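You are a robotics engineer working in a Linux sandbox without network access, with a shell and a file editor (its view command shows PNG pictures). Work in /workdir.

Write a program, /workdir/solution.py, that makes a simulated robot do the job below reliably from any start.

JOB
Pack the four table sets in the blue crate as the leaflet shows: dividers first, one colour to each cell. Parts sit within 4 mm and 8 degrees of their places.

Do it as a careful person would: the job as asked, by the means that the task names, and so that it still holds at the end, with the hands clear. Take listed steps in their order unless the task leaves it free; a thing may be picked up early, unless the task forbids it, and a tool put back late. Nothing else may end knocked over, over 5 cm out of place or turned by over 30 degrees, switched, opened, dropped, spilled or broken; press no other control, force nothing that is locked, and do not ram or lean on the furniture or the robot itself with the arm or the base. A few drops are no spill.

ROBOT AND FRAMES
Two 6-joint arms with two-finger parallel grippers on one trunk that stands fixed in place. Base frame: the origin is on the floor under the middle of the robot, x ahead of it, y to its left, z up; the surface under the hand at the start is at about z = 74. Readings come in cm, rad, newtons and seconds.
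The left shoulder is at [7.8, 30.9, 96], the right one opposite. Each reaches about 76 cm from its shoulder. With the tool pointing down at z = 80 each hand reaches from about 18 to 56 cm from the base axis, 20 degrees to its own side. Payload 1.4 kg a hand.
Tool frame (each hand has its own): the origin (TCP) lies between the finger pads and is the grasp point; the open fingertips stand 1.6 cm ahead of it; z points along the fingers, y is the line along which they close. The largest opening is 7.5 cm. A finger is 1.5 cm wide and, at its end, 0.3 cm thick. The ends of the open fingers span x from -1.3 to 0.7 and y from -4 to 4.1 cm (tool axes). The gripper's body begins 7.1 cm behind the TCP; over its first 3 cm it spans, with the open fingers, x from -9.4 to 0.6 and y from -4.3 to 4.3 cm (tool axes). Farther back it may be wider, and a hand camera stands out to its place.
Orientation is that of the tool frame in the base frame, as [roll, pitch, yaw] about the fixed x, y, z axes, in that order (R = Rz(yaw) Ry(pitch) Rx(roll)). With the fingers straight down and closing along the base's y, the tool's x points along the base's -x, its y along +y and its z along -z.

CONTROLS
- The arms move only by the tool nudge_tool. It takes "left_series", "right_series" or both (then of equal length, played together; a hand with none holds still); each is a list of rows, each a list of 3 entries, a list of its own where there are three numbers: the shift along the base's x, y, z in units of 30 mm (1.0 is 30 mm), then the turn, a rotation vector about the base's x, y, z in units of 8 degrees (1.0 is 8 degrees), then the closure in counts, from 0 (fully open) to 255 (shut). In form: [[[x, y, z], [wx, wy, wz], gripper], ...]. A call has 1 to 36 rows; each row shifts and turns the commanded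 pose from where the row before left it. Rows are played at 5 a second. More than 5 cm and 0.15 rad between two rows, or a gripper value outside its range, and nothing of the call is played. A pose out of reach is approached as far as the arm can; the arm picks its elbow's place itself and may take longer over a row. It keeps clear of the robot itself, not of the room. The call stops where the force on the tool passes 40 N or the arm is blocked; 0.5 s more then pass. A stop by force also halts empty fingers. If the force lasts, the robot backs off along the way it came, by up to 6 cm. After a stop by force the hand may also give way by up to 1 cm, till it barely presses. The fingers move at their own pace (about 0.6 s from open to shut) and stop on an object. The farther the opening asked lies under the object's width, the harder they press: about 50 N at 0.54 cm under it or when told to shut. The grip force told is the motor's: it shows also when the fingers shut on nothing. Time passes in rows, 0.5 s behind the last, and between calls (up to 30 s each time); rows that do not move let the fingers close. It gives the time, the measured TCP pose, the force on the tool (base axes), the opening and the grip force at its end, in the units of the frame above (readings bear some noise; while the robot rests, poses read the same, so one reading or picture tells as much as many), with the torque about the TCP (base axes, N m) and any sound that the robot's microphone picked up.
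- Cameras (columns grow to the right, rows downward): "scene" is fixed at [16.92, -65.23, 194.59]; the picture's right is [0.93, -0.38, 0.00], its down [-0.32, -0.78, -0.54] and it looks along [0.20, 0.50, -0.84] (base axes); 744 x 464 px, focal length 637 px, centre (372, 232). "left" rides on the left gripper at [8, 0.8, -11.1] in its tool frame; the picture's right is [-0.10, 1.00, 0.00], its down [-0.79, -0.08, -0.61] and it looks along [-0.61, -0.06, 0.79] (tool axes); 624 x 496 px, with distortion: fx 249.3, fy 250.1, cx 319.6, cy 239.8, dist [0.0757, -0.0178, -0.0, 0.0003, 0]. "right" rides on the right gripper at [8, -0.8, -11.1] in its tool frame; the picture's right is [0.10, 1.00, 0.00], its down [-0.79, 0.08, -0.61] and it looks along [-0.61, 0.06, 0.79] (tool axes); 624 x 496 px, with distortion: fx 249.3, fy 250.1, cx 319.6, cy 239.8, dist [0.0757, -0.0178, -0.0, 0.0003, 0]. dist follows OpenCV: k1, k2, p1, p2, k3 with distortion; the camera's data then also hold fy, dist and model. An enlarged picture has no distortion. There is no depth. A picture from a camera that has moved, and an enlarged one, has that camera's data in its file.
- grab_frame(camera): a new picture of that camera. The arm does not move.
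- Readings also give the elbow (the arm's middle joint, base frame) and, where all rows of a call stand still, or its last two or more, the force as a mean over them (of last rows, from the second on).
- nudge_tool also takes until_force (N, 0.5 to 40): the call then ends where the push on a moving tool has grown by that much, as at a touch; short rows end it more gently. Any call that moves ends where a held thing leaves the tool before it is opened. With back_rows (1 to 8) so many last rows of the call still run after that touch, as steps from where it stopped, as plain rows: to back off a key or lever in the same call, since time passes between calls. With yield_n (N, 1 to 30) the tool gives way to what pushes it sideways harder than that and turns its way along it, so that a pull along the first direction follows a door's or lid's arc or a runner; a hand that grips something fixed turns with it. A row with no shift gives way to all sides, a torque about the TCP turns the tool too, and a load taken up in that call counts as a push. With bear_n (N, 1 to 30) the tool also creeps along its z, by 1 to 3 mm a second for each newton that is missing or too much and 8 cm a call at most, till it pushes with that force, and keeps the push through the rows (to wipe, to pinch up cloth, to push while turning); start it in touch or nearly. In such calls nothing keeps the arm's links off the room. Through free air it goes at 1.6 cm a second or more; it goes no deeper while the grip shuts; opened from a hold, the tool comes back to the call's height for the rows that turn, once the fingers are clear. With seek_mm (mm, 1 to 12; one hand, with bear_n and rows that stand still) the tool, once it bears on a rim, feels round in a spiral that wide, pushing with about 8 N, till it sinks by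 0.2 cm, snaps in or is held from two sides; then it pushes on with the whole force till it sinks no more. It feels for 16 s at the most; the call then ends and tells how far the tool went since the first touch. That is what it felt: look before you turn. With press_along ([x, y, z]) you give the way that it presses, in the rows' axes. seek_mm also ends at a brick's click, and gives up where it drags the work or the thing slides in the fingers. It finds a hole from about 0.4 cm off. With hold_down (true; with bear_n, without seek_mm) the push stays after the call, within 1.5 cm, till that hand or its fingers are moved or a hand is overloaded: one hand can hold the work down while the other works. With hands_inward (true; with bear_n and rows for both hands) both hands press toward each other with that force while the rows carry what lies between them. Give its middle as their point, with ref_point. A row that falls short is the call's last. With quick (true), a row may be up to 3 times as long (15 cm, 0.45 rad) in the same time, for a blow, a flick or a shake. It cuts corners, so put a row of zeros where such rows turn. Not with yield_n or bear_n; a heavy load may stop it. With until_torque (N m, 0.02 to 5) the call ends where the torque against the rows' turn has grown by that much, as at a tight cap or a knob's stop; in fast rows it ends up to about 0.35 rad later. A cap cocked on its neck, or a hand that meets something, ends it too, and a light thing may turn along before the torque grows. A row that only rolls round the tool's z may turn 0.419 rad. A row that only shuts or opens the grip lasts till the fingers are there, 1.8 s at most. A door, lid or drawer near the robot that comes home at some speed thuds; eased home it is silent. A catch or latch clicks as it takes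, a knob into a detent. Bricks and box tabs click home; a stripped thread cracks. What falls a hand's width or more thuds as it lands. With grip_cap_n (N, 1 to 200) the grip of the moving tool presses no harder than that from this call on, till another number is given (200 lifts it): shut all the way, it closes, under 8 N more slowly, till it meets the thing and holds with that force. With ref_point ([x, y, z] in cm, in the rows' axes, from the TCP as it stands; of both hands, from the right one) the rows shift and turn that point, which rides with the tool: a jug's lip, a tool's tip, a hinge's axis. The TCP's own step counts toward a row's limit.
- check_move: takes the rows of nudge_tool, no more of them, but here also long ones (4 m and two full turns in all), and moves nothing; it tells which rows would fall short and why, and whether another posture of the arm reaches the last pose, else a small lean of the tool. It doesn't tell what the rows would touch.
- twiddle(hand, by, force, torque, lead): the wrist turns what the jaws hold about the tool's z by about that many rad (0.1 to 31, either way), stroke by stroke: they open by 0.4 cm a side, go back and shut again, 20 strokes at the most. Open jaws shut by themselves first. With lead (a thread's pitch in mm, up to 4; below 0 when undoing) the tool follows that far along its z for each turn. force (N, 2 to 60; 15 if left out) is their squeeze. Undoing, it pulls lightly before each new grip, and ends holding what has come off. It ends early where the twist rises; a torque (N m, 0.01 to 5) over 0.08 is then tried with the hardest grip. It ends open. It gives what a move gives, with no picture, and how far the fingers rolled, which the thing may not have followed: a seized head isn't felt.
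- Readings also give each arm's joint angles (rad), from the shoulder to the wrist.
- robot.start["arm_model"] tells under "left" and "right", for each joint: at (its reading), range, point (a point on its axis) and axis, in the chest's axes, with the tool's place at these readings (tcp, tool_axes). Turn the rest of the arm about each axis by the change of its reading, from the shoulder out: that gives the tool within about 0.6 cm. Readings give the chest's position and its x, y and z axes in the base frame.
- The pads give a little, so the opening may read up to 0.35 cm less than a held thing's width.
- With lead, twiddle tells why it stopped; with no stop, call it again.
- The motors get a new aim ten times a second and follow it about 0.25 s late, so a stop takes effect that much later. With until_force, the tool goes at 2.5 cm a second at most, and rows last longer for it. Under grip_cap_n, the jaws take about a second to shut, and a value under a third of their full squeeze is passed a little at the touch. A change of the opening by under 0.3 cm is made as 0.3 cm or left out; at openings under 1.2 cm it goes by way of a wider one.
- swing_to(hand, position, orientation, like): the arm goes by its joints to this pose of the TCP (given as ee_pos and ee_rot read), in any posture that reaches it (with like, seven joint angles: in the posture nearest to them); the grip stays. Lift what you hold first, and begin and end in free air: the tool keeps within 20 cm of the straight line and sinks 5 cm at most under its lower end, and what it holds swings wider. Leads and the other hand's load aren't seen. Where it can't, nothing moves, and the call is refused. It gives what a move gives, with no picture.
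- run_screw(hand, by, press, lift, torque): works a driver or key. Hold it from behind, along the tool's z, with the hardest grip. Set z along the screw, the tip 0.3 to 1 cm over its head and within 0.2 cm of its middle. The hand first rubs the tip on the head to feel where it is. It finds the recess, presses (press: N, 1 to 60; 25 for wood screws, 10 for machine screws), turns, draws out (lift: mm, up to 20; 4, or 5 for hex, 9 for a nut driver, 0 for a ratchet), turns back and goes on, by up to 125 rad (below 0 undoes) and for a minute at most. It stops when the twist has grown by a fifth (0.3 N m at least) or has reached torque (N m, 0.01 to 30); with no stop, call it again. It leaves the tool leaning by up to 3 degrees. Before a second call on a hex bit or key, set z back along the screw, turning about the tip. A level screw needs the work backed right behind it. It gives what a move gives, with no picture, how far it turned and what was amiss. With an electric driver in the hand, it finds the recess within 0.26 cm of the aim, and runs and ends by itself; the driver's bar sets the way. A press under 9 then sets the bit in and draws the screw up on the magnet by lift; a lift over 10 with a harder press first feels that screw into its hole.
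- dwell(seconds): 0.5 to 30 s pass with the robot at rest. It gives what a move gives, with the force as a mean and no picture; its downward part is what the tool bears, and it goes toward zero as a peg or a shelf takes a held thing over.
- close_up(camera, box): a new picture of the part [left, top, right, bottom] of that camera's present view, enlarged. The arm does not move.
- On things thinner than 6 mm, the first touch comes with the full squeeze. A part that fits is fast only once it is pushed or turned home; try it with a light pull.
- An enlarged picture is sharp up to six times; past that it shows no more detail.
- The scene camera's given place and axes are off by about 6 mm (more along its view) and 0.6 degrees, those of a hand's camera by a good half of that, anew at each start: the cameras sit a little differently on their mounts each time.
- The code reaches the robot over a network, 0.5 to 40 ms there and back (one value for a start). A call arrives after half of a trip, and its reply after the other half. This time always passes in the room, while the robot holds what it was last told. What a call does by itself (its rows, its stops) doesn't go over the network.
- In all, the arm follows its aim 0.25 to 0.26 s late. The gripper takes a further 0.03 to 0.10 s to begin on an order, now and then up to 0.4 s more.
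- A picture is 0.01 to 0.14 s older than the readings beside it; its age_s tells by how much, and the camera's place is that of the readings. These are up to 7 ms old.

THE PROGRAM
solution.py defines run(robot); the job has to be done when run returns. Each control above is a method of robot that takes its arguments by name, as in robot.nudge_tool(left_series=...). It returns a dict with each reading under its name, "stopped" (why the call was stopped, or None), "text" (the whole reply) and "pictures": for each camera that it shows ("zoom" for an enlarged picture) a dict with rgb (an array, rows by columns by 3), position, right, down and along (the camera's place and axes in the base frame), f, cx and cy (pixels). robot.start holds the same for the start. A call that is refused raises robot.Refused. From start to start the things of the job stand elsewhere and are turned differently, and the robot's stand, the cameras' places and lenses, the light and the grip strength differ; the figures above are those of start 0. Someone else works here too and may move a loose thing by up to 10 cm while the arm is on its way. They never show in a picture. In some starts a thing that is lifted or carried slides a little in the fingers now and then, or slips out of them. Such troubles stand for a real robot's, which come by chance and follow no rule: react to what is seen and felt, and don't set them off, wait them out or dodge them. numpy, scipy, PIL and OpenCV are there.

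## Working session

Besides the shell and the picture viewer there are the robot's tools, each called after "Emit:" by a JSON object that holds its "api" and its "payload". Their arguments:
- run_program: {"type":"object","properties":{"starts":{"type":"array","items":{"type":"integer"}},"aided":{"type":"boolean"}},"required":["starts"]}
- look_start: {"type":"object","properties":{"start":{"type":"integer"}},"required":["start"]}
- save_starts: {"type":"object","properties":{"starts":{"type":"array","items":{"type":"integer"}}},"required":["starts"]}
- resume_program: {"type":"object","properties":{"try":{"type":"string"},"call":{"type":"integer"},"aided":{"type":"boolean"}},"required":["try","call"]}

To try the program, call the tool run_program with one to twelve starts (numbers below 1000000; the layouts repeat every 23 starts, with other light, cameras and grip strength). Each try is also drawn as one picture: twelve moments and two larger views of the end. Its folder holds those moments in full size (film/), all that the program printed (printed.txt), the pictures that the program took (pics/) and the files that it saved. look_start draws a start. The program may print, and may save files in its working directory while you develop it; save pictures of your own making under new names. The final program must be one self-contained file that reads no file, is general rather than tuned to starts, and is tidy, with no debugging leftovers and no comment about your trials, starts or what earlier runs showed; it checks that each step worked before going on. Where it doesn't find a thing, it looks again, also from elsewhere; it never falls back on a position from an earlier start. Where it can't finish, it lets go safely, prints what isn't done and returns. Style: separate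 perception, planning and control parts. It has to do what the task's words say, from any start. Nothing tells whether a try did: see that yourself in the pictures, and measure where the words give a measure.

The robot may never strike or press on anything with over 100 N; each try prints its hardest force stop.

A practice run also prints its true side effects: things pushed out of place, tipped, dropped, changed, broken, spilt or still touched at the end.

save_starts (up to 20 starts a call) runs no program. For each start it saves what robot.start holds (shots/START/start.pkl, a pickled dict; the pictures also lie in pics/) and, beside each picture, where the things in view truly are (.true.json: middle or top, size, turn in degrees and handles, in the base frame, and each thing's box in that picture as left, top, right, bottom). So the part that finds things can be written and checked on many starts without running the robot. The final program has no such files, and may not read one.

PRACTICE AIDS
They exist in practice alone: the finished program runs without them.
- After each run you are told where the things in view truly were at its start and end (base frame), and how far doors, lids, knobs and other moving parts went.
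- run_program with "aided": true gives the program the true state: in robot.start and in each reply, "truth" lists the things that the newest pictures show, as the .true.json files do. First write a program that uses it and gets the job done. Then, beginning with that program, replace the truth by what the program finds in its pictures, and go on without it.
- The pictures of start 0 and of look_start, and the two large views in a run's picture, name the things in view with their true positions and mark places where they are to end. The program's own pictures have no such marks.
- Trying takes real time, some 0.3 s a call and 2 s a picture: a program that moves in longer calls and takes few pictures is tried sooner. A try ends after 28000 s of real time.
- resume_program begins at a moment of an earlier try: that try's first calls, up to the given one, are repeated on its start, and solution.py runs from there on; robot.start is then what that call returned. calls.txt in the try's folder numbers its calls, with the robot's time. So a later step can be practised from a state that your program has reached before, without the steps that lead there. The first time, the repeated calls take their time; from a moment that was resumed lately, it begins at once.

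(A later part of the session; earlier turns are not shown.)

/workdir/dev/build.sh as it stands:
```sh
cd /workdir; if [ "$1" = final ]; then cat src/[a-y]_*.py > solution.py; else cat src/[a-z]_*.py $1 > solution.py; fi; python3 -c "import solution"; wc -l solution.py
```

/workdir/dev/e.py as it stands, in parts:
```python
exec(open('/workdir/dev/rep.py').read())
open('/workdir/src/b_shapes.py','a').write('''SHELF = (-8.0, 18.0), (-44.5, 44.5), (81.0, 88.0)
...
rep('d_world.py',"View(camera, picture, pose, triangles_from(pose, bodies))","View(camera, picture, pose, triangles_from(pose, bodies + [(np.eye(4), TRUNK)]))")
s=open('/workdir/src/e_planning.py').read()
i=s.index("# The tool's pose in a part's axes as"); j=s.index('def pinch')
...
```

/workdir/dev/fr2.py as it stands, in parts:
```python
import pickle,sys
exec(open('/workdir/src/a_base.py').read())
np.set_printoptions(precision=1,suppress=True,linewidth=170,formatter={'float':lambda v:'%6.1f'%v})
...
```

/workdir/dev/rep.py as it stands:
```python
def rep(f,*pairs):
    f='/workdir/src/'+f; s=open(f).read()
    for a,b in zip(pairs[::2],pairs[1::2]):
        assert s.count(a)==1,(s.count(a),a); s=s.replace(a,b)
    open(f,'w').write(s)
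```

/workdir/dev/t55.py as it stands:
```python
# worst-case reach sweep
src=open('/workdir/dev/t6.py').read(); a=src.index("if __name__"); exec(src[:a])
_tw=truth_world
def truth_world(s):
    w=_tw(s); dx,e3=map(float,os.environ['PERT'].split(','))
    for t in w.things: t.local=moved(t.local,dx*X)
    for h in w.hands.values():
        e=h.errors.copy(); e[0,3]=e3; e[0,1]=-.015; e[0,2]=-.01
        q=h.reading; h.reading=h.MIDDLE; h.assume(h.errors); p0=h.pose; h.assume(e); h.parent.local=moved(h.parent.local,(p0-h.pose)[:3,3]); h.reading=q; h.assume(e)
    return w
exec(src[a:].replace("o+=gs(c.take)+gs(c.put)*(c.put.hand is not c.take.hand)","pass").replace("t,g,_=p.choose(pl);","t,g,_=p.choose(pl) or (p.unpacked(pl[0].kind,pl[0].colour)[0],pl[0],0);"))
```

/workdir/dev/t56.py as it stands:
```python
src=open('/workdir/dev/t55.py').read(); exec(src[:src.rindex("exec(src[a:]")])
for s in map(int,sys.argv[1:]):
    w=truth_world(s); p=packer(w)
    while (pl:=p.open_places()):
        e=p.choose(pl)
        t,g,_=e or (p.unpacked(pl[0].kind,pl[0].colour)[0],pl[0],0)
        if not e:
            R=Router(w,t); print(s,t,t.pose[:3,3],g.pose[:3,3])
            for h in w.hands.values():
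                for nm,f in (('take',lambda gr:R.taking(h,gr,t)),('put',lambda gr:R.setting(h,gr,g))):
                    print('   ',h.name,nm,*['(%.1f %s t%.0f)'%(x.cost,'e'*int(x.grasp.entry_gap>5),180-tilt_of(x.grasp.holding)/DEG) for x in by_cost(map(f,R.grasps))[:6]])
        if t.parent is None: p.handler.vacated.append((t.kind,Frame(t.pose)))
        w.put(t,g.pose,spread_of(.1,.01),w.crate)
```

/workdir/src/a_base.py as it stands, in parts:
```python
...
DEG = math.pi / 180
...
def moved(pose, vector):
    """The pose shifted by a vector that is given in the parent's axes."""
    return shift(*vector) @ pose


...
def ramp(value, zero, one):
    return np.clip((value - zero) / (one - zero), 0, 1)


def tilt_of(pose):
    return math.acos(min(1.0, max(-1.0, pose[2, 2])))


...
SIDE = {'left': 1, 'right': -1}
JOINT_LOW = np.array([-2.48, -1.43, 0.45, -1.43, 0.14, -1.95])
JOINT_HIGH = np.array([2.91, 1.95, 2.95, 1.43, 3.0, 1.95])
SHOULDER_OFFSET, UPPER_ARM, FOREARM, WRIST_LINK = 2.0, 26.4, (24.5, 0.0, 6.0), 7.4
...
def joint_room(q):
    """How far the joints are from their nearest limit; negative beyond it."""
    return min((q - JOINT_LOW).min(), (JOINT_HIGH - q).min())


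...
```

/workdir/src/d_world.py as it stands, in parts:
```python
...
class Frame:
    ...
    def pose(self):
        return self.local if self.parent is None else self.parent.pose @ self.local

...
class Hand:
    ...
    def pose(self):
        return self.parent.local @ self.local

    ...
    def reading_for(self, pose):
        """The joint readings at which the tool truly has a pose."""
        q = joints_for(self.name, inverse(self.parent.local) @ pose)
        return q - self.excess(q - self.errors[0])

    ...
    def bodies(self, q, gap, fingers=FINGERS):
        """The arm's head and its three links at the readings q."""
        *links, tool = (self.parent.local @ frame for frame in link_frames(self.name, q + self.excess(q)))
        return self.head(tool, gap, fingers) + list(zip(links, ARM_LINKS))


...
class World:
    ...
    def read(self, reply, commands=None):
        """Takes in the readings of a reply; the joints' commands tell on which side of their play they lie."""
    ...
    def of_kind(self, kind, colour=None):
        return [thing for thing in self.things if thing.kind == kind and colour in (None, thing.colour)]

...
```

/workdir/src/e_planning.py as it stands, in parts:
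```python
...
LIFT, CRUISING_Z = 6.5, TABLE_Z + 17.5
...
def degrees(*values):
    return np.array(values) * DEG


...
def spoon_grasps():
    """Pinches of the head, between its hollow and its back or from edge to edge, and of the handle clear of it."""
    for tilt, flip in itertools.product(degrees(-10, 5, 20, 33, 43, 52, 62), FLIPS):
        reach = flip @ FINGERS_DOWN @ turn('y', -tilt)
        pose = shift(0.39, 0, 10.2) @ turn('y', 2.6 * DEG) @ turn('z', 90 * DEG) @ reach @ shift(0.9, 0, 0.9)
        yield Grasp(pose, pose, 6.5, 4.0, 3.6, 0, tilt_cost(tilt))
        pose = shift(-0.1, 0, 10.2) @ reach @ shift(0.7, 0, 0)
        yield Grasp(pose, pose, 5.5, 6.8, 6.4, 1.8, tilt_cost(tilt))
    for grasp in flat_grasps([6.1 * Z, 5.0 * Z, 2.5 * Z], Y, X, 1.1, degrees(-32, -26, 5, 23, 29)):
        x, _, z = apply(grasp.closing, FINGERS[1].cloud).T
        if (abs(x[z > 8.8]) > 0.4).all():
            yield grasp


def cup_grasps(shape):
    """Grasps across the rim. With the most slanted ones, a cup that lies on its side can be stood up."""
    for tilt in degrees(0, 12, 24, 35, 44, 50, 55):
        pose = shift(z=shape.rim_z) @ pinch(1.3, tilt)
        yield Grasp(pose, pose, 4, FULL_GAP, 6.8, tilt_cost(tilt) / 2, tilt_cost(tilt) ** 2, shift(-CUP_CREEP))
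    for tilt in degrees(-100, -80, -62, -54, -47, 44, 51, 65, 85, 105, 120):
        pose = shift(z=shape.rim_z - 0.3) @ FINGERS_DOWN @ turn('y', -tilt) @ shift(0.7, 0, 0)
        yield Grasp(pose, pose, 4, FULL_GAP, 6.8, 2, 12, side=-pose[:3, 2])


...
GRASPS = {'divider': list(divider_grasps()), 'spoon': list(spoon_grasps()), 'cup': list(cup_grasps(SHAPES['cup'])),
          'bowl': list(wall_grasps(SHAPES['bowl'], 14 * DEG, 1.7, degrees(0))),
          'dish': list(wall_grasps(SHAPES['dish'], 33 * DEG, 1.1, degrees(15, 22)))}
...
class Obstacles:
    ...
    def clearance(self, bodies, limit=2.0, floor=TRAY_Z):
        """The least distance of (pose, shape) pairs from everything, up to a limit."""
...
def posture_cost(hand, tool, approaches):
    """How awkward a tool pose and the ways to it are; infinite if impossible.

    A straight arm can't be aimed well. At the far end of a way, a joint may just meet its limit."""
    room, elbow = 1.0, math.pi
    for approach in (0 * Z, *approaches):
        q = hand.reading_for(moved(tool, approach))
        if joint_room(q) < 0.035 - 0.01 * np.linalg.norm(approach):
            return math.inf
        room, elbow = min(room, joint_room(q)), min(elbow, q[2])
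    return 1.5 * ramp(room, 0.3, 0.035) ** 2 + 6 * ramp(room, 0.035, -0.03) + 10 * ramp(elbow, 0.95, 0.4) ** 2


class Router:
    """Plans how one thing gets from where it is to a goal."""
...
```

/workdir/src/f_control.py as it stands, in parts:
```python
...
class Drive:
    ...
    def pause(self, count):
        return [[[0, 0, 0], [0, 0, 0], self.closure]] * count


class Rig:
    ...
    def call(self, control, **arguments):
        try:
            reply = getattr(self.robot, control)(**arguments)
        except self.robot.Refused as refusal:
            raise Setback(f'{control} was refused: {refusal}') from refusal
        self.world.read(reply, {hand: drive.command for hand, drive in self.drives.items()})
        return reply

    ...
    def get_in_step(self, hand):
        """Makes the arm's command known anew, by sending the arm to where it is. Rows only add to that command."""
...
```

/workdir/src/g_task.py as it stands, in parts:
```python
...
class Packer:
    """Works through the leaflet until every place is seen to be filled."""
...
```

```bash
cd /workdir && cat > dev/t57.py <<'E'
src=open('/workdir/dev/t55.py').read(); exec(src[:src.rindex("exec(src[a:]")])
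w=truth_world(7); t=max(w.of_kind('cup'),key=lambda t:t.pose[1,3]); w.things=[x for x in w.things if x is t or x is w.crate]
R=Router(w,t); h=w.hands['left']
for g in GRASPS['cup']:
    res=[]
    for spin in R.spins:
        tool=t.pose@spin@g.closing; q=h.reading_for(tool); b=h.bodies(q,7.5)
        res.append((min(joint_room(q),joint_room(h.reading_for(moved(tool,LIFT*Z)))+.065),q,h.reading_for(moved(tool,LIFT*Z)),R.surroundings.clearance(b[:2]),R.surroundings.clearance(b[2:])))
    r=max(res,key=lambda r:r[0]); print('%.0f'%(180-tilt_of(g.holding)/DEG),'%.2f'%r[0],r[1],r[2],np.round(r[3:],2))
E
PERT=0.3,-0.07 python3 dev/t57.py; PERT=0,0 python3 dev/t57.py | head -7;  PERT=1,-0.1 python3 dev/t57.py | head -7
```

```text
0 -0.20 [-0.55  1.47  0.25  1.53  1.58 -0.55] [-0.55  1.38  0.25  1.62  1.58 -0.55] [1.68 2.  ]
12 -0.20 [-0.58  1.45  0.25  1.37  1.47 -0.57] [-0.57  1.36  0.25  1.46  1.47 -0.57] [1.88 2.  ]
24 -0.20 [-0.6   1.45  0.25  1.19  1.35 -0.57] [-0.6   1.35  0.25  1.29  1.35 -0.56] [2. 2.]
35 -0.20 [-0.63  1.47  0.25  1.01  1.23 -0.54] [-0.63  1.36  0.25  1.12  1.23 -0.54] [2. 2.]
44 -0.20 [-0.65  1.49  0.25  0.85  1.14 -0.51] [-0.65  1.38  0.25  0.96  1.14 -0.51] [2. 2.]
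50 -0.20 [-0.67  1.52  0.25  0.72  1.08 -0.48] [-0.66  1.4   0.25  0.84  1.09 -0.47] [2. 2.]
55 -0.13 [-0.59  1.48  0.4   0.4   1.52 -0.05] [-0.59  1.43  0.25  0.6   1.52 -0.04] [2. 2.]
100 -0.27 [-0.36  2.03  0.25 -1.7   2.94  2.05] [-0.36  1.94  0.25 -1.61  2.94  2.05] [ 2.   -5.87]
80 -0.20 [-0.82  1.72  0.25  1.48  0.19  1.36] [-0.82  1.62  0.25  1.57  0.19  1.37] [-0.14 -0.16]
62 -0.20 [-0.81  1.64  0.25  1.41  0.5   1.51] [-0.81  1.54  0.25  1.5   0.5   1.51] [0.82 1.12]
54 -0.20 [-0.8   1.61  0.25  1.41  0.64  1.54] [-0.8   1.51  0.25  1.51  0.64  1.54] [1.54 1.96]
47 -0.20 [-0.79  1.58  0.25  1.42  0.76  1.57] [-0.79  1.48  0.25  1.51  0.76  1.57] [2. 2.]
44 -0.20 [-0.65  1.5   0.25  0.84  1.14 -0.51] [-0.65  1.39  0.25  0.95  1.14 -0.51] [2. 2.]
51 -0.20 [-0.67  1.53  0.25  0.69  1.07 -0.47] [-0.67  1.41  0.25  0.81  1.07 -0.47] [2. 2.]
65 0.52 [-0.59  1.28  0.97 -0.14  1.51 -0.04] [-0.59  1.16  0.94  0.    1.51 -0.04] [ 2.   -0.45]
85 0.61 [-0.6   1.34  1.2  -0.79  1.5  -0.02] [-0.59  1.16  1.27 -0.68  1.5  -0.02] [ 2.   -4.99]
105 0.26 [-0.68  1.65  0.91 -1.17  1.17  0.1 ] [-0.68  1.42  1.11 -1.15  1.17  0.1 ] [ 2.   -9.16]
120 -0.20 [-0.74  2.06  0.25 -1.3   0.94  0.41] [-0.74  1.95  0.25 -1.18  0.94  0.41] [ 2.   -9.64]
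0 -0.20 [-0.56  1.46  0.25  1.47  1.58 -0.56] [-0.56  1.37  0.25  1.56  1.58 -0.56] [1.78 2.  ]
12 -0.20 [-0.59  1.44  0.25  1.31  1.46 -0.58] [-0.59  1.35  0.25  1.4   1.46 -0.58] [2. 2.]
24 -0.20 [-0.62  1.44  0.25  1.13  1.34 -0.58] [-0.62  1.34  0.25  1.23  1.34 -0.58] [2. 2.]
35 -0.20 [-0.65  1.46  0.25  0.95  1.22 -0.56] [-0.65  1.35  0.25  1.06  1.23 -0.56] [2. 2.]
44 -0.20 [-0.67  1.48  0.25  0.79  1.13 -0.53] [-0.67  1.37  0.25  0.9   1.13 -0.53] [2. 2.]
50 -0.13 [-0.61  1.41  0.47  0.42  1.51 -0.06] [-0.6   1.4   0.25  0.65  1.52 -0.06] [2. 2.]
55 0.27 [-0.61  1.29  0.78  0.14  1.51 -0.06] [-0.61  1.22  0.66  0.33  1.51 -0.06] [2. 2.]
0 -0.20 [-0.54  1.47  0.25  1.56  1.58 -0.54] [-0.54  1.38  0.25  1.65  1.58 -0.54] [1.58 2.  ]
12 -0.20 [-0.56  1.45  0.25  1.39  1.47 -0.56] [-0.56  1.36  0.25  1.48  1.47 -0.56] [1.76 2.  ]
24 -0.20 [-0.59  1.45  0.25  1.22  1.35 -0.55] [-0.59  1.36  0.25  1.31  1.35 -0.55] [2. 2.]
35 -0.20 [-0.62  1.47  0.25  1.03  1.24 -0.53] [-0.62  1.37  0.25  1.14  1.24 -0.53] [2. 2.]
44 -0.20 [-0.64  1.5   0.25  0.87  1.15 -0.5 ] [-0.64  1.39  0.25  0.98  1.15 -0.5 ] [2. 2.]
50 -0.20 [-0.65  1.52  0.25  0.74  1.09 -0.46] [-0.65  1.41  0.25  0.86  1.09 -0.46] [2. 2.]
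55 -0.20 [-0.66  1.54  0.25  0.63  1.05 -0.43] [-0.66  1.43  0.25  0.75  1.05 -0.43] [2. 2.]
```

```bash
cd /workdir && cat > dev/e1.py <<'E'
exec(open('/workdir/dev/rep.py').read())
rep('e_planning.py','degrees(0, 12, 24, 35, 44, 50, 55)','degrees(0, 12, 24, 35, 44, 50, 55, 58, 61)','degrees(-10, 5, 20, 33, 43, 52, 62)','degrees(-25, -10, 5, 20, 33, 43, 52, 62, 70)')
E
python3 dev/e1.py; (PERT=0.3,-0.07 python3 dev/t56.py 16 7  > dev/o1.txt 2>&1 &  PERT=0.3,-0.07 python3 dev/t56.py 10 14 > dev/o2.txt 2>&1; wait); cat dev/o1.txt dev/o2.txt; grep -l check_move dev/*.py runs/00*/calls.txt | head; cat > dev/x6.py <<'E'
def run(robot):
    global _F; _F = open('log.txt', 'w')
    p = Packer(robot); h = p.world.hands['left']; rig = p.rig; d = rig.drives[h]
    rig.get_in_step(h)
    for q3 in (1.40, 1.44, 1.46, 1.48, 1.50, 1.52):
        q = np.array([0, 0.5, 1.0, q3, 1.45, 0.]); c = d.command
        rows = d.rows([c + (q - c) * k / 10 for k in range(1, 11)], 2.5) + d.pause(3)
        print(q3, robot.check_move(left_series=rows)['text'][:200].split('\n')[0])
        r = rig.call('nudge_tool', left_series=rows); print('   ', h.reading.round(3).tolist(), r['stopped'], [l for l in r['text'].split('\n') if 'reach' in l or 'limit' in l])
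E
sh dev/build.sh dev/x6.py
```

```text
16 yellow divider [60.6 -5.  74.4] [54.7 26.9 74.4]
    left take (9.1  t45) (9.8  t45) (10.8  t35) (11.1  t45) (11.8  t45) (12.1  t35)
    left put
    right take (6.3  t45) (7.3  t45) (7.8  t35) (7.8  t45) (8.0  t45) (8.9  t35)
    right put
16 green spoon [ 53.33 -17.68  74.4 ] [65.75 37.95 74.4 ]
    left take
    left put (2.7 e t52) (4.7 e t62) (4.9  t70)
    right take (1.8 e t33) (1.8 e t43) (1.8 e t52) (1.8 e t62) (1.8 e t70) (1.8 e t20)
    right put
14 white spoon [ 49.15 -31.8   74.4 ] [60.85  0.95 74.4 ]
    left take
    left put (2.2 e t52) (4.7 e t62)
    right take (1.8 e t20) (1.8 e t33) (1.8 e t43) (1.8 e t52) (1.8 e t62) (1.8 e t70)
    right put (3.1  t52) (3.2  t62) (4.3  t70)
runs/006_start11/calls.txt
2802 solution.py
```

Emit:
{"api": "run_program", "payload": {"starts": [223]}}

```text
start 223: the program ran to its end; ended at 12 s after 13 calls; force stops 0; side effects: none; picture: runs/031_start223/film.png
truly, at the start (base frame, cm): blue crate middle [54.4, 26.9, 76.3], turned -90.0 degrees; yellow divider middle [60.3, -5.0, 76.5], turned -90.0 degrees; red divider middle [63.6, -5.0, 76.5], turned -90.0 degrees; white side dish middle [39.7, 64.2, 75.6], turned -90.0 degrees; white soup bowl middle [38.4, 4.7, 76.7], turned -90.0 degrees; white tasting cup middle [62.5, 68.5, 77.2], turned -90.0 degrees; white soup spoon middle [36.7, -17.6, 80.7], turned -90.0 degrees; green side dish middle [39.7, 50.7, 75.6], turned -90.0 degrees; green soup bowl middle [38.3, -7.1, 76.7], turned -90.0 degrees; green tasting cup middle [62.5, 60.7, 77.2], turned -90.0 degrees; green soup spoon middle [42.3, -17.7, 80.7], turned -90.0 degrees; white side dish middle [52.2, 64.2, 75.6], turned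 -90.0 degrees; white soup bowl middle [50.5, -7.2, 76.7], turned -90.0 degrees; white tasting cup middle [62.5, 45.1, 77.2], turned -90.0 degrees; white soup spoon middle [47.9, -17.7, 80.7], turned -90.0 degrees; green side dish middle [52.2, 50.7, 75.6], turned -90.0 degrees
truly, at the end (base frame, cm): blue crate middle [54.4, 26.9, 76.3], turned -90.0 degrees; yellow divider middle [60.3, -5.0, 76.5], turned -90.0 degrees; red divider middle [63.6, -5.0, 76.5], turned -90.0 degrees; white side dish middle [39.7, 64.2, 75.6], turned -90.0 degrees; white soup bowl middle [38.4, 4.7, 76.7], turned -90.0 degrees; white tasting cup middle [62.5, 68.5, 77.2], turned -90.0 degrees; white soup spoon middle [36.7, -17.6, 80.7], turned -90.0 degrees; green side dish middle [39.7, 50.7, 75.6], turned -90.0 degrees; green soup bowl middle [38.3, -7.1, 76.7], turned -90.0 degrees; green tasting cup middle [62.5, 60.7, 77.2], turned -90.0 degrees; green soup spoon middle [42.3, -17.7, 80.7], turned -90.0 degrees; white side dish middle [52.2, 64.2, 75.6], turned -90.0 degrees; white soup bowl middle [50.5, -7.2, 76.7], turned -90.0 degrees; white tasting cup middle [62.5, 45.1, 77.2], turned -90.0 degrees; white soup spoon middle [47.9, -17.7, 80.7], turned -90.0 degrees; green side dish middle [52.2, 50.7, 75.6], turned -90.0 degrees
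1.4 every row is in reach
    [-0.009, 0.48, 1.021, 1.384, 1.459, -0.009] None []
1.44 every row is in reach
    [-0.007, 0.484, 1.014, 1.429, 1.459, -0.009] None []
1.46 every row is in reach
    [-0.007, 0.485, 1.011, 1.443, 1.457, -0.009] None []
1.48 every row is in reach
    [-0.007, 0.486, 1.008, 1.47, 1.457, -0.009] None []
1.5 every row is in reach
    [-0.007, 0.486, 1.009, 1.487, 1.457, -0.009] None []
1.52 every row is in reach
    [-0.007, 0.488, 1.007, 1.516, 1.457, -0.009] None []
```

```bash
cd /workdir && grep -n -i "limit\|short" runs/006_start11/printed.txt | head -12 | cut -c1-260; cat > dev/x6.py <<'E'
def run(robot):
    global _F; _F = open('log.txt', 'w')
    p = Packer(robot); h = p.world.hands['left']; rig = p.rig; d = rig.drives[h]
    rig.get_in_step(h); JOINT_HIGH[:] += .1; JOINT_LOW[:] -= .1
    for j, v in ((3, 1.46), (3, 1.49), (3, 1.525), (5, 1.98), (5, 2.01), (5, 2.045), (5, -2.045), (4, 0.25), (4, 2.9)):
        q = np.array([-0.3, 0.5, 0.9, 1.2, 1.45, 0.]); q[j] = v; c = d.command
        rows = d.rows([c + (q - c) * k / 40 for k in range(1, 41)], 3.6) + d.pause(3)
        for i in range(0, len(rows), 36):
            r = rig.call('nudge_tool', left_series=rows[i:i + 36])
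        print(j, v, h.reading.round(3).tolist(), r['stopped'], [l for l in r['text'].split('\n') if 'reach' in l or 'limit' in l])
        c = d.command; rig.get_in_step(h); print('   swing', c is not d.command, h.reading.round(3).tolist())
E
sh dev/build.sh dev/x6.py
```

```text
57:{'stopped': None, 'text': 'left hand would fall short: row 1 (row 1: joint 4 at its end (1 is at the shoulder); short by 28.8 cm and 0.0 rad; no clear posture reaches the last pose from here)', 'left hand would fall short': 'row 1 (row 1: joint 4 at its end
2804 solution.py
```

Emit:
{"api": "run_program", "payload": {"starts": [223]}}

```text
start 223: the program ran to its end; ended at 44 s after 20 calls; force stops 0; side effects: none; picture: runs/032_start223/film.png
truly, at the start (base frame, cm): blue crate middle [54.4, 26.9, 76.3], turned -90.0 degrees; yellow divider middle [60.3, -5.0, 76.5], turned -90.0 degrees; red divider middle [63.6, -5.0, 76.5], turned -90.0 degrees; white side dish middle [39.7, 64.2, 75.6], turned -90.0 degrees; white soup bowl middle [38.4, 4.7, 76.7], turned -90.0 degrees; white tasting cup middle [62.5, 68.5, 77.2], turned -90.0 degrees; white soup spoon middle [36.7, -17.6, 80.7], turned -90.0 degrees; green side dish middle [39.7, 50.7, 75.6], turned -90.0 degrees; green soup bowl middle [38.3, -7.1, 76.7], turned -90.0 degrees; green tasting cup middle [62.5, 60.7, 77.2], turned -90.0 degrees; green soup spoon middle [42.3, -17.7, 80.7], turned -90.0 degrees; white side dish middle [52.2, 64.2, 75.6], turned -90.0 degrees; white soup bowl middle [50.5, -7.2, 76.7], turned -90.0 degrees; white tasting cup middle [62.5, 45.1, 77.2], turned -90.0 degrees; white soup spoon middle [47.9, -17.7, 80.7], turned -90.0 degrees; green side dish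 middle [52.2, 50.7, 75.6], turned -90.0 degrees
truly, at the end (base frame, cm): blue crate middle [54.4, 26.9, 76.3], turned -90.0 degrees; yellow divider middle [60.3, -5.0, 76.5], turned -90.0 degrees; red divider middle [63.6, -5.0, 76.5], turned -90.0 degrees; white side dish middle [39.7, 64.2, 75.6], turned -90.0 degrees; white soup bowl middle [38.4, 4.7, 76.7], turned -90.0 degrees; white tasting cup middle [62.5, 68.5, 77.2], turned -90.0 degrees; white soup spoon middle [36.7, -17.6, 80.7], turned -90.0 degrees; green side dish middle [39.7, 50.7, 75.6], turned -90.0 degrees; green soup bowl middle [38.3, -7.1, 76.7], turned -90.0 degrees; green tasting cup middle [62.5, 60.7, 77.2], turned -90.0 degrees; green soup spoon middle [42.3, -17.7, 80.7], turned -90.0 degrees; white side dish middle [52.2, 64.2, 75.6], turned -90.0 degrees; white soup bowl middle [50.5, -7.2, 76.7], turned -90.0 degrees; white tasting cup middle [62.5, 45.1, 77.2], turned -90.0 degrees; white soup spoon middle [47.9, -17.7, 80.7], turned -90.0 degrees; green side dish middle [52.2, 50.7, 75.6], turned -90.0 degrees
3 1.46 [-0.307, 0.482, 0.919, 1.444, 1.461, -0.01] None []
   swing True [-0.308, 0.48, 0.922, 1.442, 1.463, -0.01]
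3 1.49 [-0.307, 0.483, 0.916, 1.475, 1.461, -0.009] None []
   swing True [-0.307, 0.48, 0.92, 1.473, 1.461, -0.01]
3 1.525 [-0.306, 0.485, 0.911, 1.517, 1.46, -0.009] None []
   swing True [-0.307, 0.482, 0.915, 1.515, 1.461, -0.009]
5 1.98 [-0.306, 0.484, 0.911, 1.216, 1.461, 1.967] None []
   swing True [-0.307, 0.482, 0.913, 1.216, 1.463, 1.967]
5 2.01 [-0.306, 0.485, 0.909, 1.218, 1.461, 1.998] None []
   swing True [-0.307, 0.482, 0.913, 1.216, 1.463, 1.998]
5 2.045 [-0.306, 0.484, 0.911, 1.208, 1.461, 2.034] None []
   swing True [-0.307, 0.483, 0.913, 1.208, 1.462, 2.034]
5 -2.045 [-0.305, 0.485, 0.909, 1.209, 1.459, -2.032] None []
   swing True [-0.306, 0.484, 0.912, 1.208, 1.461, -2.032]
4 0.25 [-0.304, 0.482, 0.911, 1.189, 0.272, -0.006] None []
   swing True [-0.305, 0.481, 0.911, 1.191, 0.273, -0.009]
4 2.9 [-0.304, 0.517, 0.89, 1.211, 2.882, 0.007] None []
   swing True [-0.306, 0.517, 0.89, 1.209, 2.882, 0.005]
```

```bash
cd /workdir && cat > dev/e1.py <<'E'
exec(open('/workdir/dev/rep.py').read())
rep('a_base.py','0.45, -1.43, 0.14, -1.95]','0.45, -1.51, 0.14, -2.03]','2.95, 1.43, 3.0, 1.95]','2.95, 1.51, 3.0, 2.03]')
rep('e_planning.py','''        if joint_room(q) < 0.035 - 0.01 * np.linalg.norm(approach):''','''        if joint_room(q) < 0.07 - 0.01 * np.linalg.norm(approach):''',
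'''1.5 * ramp(room, 0.3, 0.035) ** 2 + 6 * ramp(room, 0.035, -0.03) + 10 * ramp(elbow, 0.95, 0.4) ** 2''','''1.5 * ramp(room, 0.38, 0.11) ** 2 + 3 * ramp(room, 0.11, 0) + 8.5 * ramp(elbow, 0.95, 0.4) ** 2''')
E
python3 dev/e1.py; (PERT=0.3,-0.07 python3 dev/t56.py 16 7  > dev/o1.txt 2>&1 &  PERT=0.6,-0.09 python3 dev/t56.py 10 14 4 > dev/o2.txt 2>&1; wait); cat dev/o1.txt dev/o2.txt; (python3 dev/t6.py div,spo $(seq 0 11) > dev/o1.txt 2>&1 & python3 dev/t6.py div,spo $(seq 12 22) > dev/o2.txt 2>&1; wait); cat dev/o1.txt dev/o2.txt
```

```text
16 yellow divider [60.6 -5.  74.4] [54.7 26.9 74.4]
    left take (9.1  t45) (9.8  t45) (10.8  t35) (11.0  t45) (11.8  t45) (12.0  t35)
    left put (7.8  t22) (7.8  t22) (7.8  t22) (7.8  t22) (7.8  t22) (7.8  t22)
    right take (6.3  t45) (7.3  t45) (7.7  t35) (7.7  t45) (8.0  t45) (8.9  t35)
    right put
16 green spoon [ 53.33 -17.68  74.4 ] [65.75 37.95 74.4 ]
    left take
    left put (2.6 e t52) (4.7 e t62) (4.8  t70)
    right take (1.8 e t33) (1.8 e t43) (1.8 e t52) (1.8 e t62) (1.8 e t70) (1.8 e t20)
    right put
4 white spoon [ 50.25 -22.21  74.4 ] [38.45 33.35 74.4 ]
    left take
    left put (0.0  t6) (0.1 e t5) (0.2  t20) (0.2 e t20) (0.7  t33) (0.7 e t33)
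    right take (1.8 e t20) (1.8 e t33) (1.8 e t43) (1.8 e t52) (1.8 e t62) (1.8 e t70)
    right put
0 [44 12]  dR1.9(o-5 t22 l2 e1.01) dR3.4(o-3 t35 l7 e0.89) sR0.4>L0.8 sR2.9 sR2.4 sR1.1 3s
1 [44 27]  dR1.8H(o-10 t45 l0 e0.97)(o-6 t8 l0 e1.77) dR3.1H(o-10 t45 l7 e0.92)(o-6 t8 l0 e2.01) sR0.3>L1.6 sR3.3 sL1.4 sL1.0 4s
2 [51  7]  dR7.0(o-3 t35 l10 e0.82) dR10.8(o-3 t35 l18 e0.80) sR1.8e>L1.4 sR0.1>R2.4 sR1.7 sR0.1 5s
3 [40  7]  dR0.2(o-3 t8 l0 e1.32) dR0.6(o-3 t8 l2 e1.15) sR0.0>L2.5e sR0.0>R0.9 sR0.0>L0.1 sR0.0 3s
4 [49 22]  dR8.7H(o-5 t45 l10 e0.71)(o-11 t8 l0 e1.51) dR13.2H(o-10 t35 l18 e0.65)(o-5 t22 l0 e2.04) sR2.1e>L2.1e sR5.5 sL3.4 sL2.2 5s
5 [50 22]  dR5.7H(o-5 t45 l7 e0.85)(o-11 t8 l0 e1.47) dR8.5H(o-10 t35 l15 e0.79)(o-5 t22 l0 e2.01) sR2.2e>L2.1e sR4.0 sL3.2 sL2.2 6s
6 [44  7]  dR0.9(o-3 t22 l2 e1.02) dR2.4(o-3 t22 l7 e0.90) sR0.8>L0.8 sR3.0 sR0.7 sR0.0 3s
7 [50 27]  dR6.8H(o-10 t45 l7 e0.74)(o-6 t8 l0 e1.47) dR10.5H(o-10 t45 l15 e0.67)(o-6 t8 l0 e1.75) sR2.5e>L2.6e sL0.4>L2.7e sL2.2 sL1.4 7s
8 [41 12]  dR0.7(o-3 t22 l2 e1.11) dR2.5(o-5 t22 l5 e0.89) sR0.1>L2.3 sR0.1>L0.1 sR1.9 sR0.7 4s
9 [44 12]  dR1.2(o-5 t22 l2 e1.18) dR2.4(o-3 t35 l5 e0.98) sR0.3>L0.8 sR2.8 sR2.0 sR0.6 3s
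10 [50  7]  dR8.6(o-3 t35 l12 e0.70) dR13.9(o-5 t22 l20 e0.75) sR1.8e>L1.4 sR0.9>R1.8 sR1.4 sR0.2 5s
11 [50 27]  dR6.9H(o-10 t45 l7 e0.74)(o-6 t8 l0 e1.47) dR10.5H(o-10 t45 l18 e0.81)(o-6 t8 l0 e1.75) sR2.3e>L2.6e sL0.4>L2.7e sL2.2 sL1.4 7s
12 [44 17]  dR3.7(o-5 t35 l2 e1.03) dR5.3(o-5 t45 l7 e0.91) sL3.4 sL3.1 sR1.6 sR1.2 4s
13 [44 22]  dR2.1H(o-10 t45 l2 e0.99)(o-6 t8 l0 e1.77) dR3.6H(o-10 t45 l7 e0.83)(o-6 t8 l0 e1.97) sL2.9 sR2.9 sR2.3 sL2.2 5s
14 [50 12]  dR9.0(o-5 t35 l10 e0.78) dR12.4(o-5 t35 l18 e0.76) sR0.1>R4.2 sR1.9e>L1.4 sR1.9e>L0.2 sR0.2 5s
15 [43 22]  dR2.4H(o-10 t45 l2 e0.94)(o-6 t8 l0 e1.84) dR4.2H(o-7 t45 l7 e0.80)(o-8 t8 l0 e2.16) sR0.8>L0.0 sR2.4 sL2.3 sR1.8 5s
16 [54 27]  dR5.0H(o-10 t45 l5 e0.79)(o-6 t8 l0 e1.09) dR7.3H(o-10 t45 l12 e0.73)(o-6 t8 l0 e1.45) sR4.8e>L3.9e sL0.4>L4.0e sL3.6 sL1.4 7s
17 [49 17]  dR2.4H(o-10 t35 l2 e0.99)(o-5 t22 l0 e1.50) dR3.7H(o-10 t35 l7 e0.85)(o-5 t22 l0 e1.95) sR3.5 sL3.4 sL2.4 sR1.8 6s
18 [40 12]  dR0.6(o-3 t22 l0 e1.26) dR0.8(o-3 t22 l2 e1.07) sL0.4>L0.9 sR0.1>L0.0 sR1.7 sR0.2 3s
19 [44 17]  dR3.4(o-5 t35 l2 e1.04) dR5.3(o-5 t45 l7 e0.92) sL3.3 sL3.1 sR1.7 sR1.2 4s
20 [50 22]  dR7.1H(o-5 t45 l10 e0.83)(o-11 t8 l0 e1.47) dR10.8H(o-10 t35 l18 e0.79)(o-5 t22 l0 e2.01) sR2.2e>L2.1e sR4.2 sL3.2 sL2.2 6s
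21 [44 27]  dR1.5H(o-10 t45 l0 e1.14)(o-6 t8 l0 e1.77) dR2.2H(o-10 t45 l2 e0.90)(o-6 t8 l0 e2.01) sR0.3>L1.6 sR3.3 sL1.4 sL1.1 4s
22 [44 22]  dR2.1H(o-10 t45 l2 e1.05)(o-6 t8 l0 e1.77) dR3.1H(o-10 t45 l7 e0.90)(o-6 t8 l0 e1.97) sL2.9 sR2.9 sR2.2 sL2.2 5s
```

```bash
cd /workdir && sh dev/build.sh && wc -l solution.py src/*.py && cat dev/build.sh && cat dev/ev.sh && cat dev/lg.sh && ls runs | tail -20
```

```text
2793 solution.py
  2793 solution.py
   179 src/a_base.py
   233 src/b_shapes.py
   434 src/c_perception.py
   598 src/d_world.py
   532 src/e_planning.py
   178 src/f_control.py
   518 src/g_task.py
   121 src/z_dev.py
  5586 total
cd /workdir; if [ "$1" = final ]; then cat src/[a-y]_*.py > solution.py; else cat src/[a-z]_*.py $1 > solution.py; fi; python3 -c "import solution"; wc -l solution.py
for r in "$@"; do echo "== $r"; grep -v "^    " /workdir/runs/$r/log.txt | grep -E "PICK|PLACED|SETBACK|FOUND|TEXT|FINAL|DIPPED|^[A-Za-z]*Error" | sed -E 's/ +/ /g; s/\[ /[/g; s/ \]/]/g; s/\.([] ])/\1/g; s/true-est/te/; s/(FOUND [0-9]+).*MISSING/\1/; s/(PICK [a-z0-9]+ .)[a-z]+ cost ([0-9.]+) \[[^]]*\]/\1 c\2/; s/ (off|tilt|lean|elbow|misfit) / \1/g' | cut -d' ' -f2,4- | cut -c1-230 | awk '/PICK|DIPPED/{printf "%s | ",$0; next}{print}'; done
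awk -v a=$2 -v b=$3 '$1>=a&&$1<=b' /workdir/runs/$1/log.txt | sed -E 's/ +/ /g; s/\[ /[/g; s/ \]/]/g; s/\.([] ])/\1/g; s/ dq \[[^]]*\]//; s/look True/L/; s/true-est/te/' | cut -d' ' -f2,4- | grep -v -E "move . \[-?0(\.[0-2][0-9]?)? -?0(\.[0-2][0-9]?)? -?0(\.[01][0-9]?)?\]" | cut -c1-${4:-190}
028_start199
028_start201
028_start203
028_start206
029_start190
029_start196
029_start197
029_start200
029_start208
029_start210
030_start212
030_start214
030_start216
030_start218
030_start220
030_start223
030_start225
030_start227
031_start223
032_start223
```

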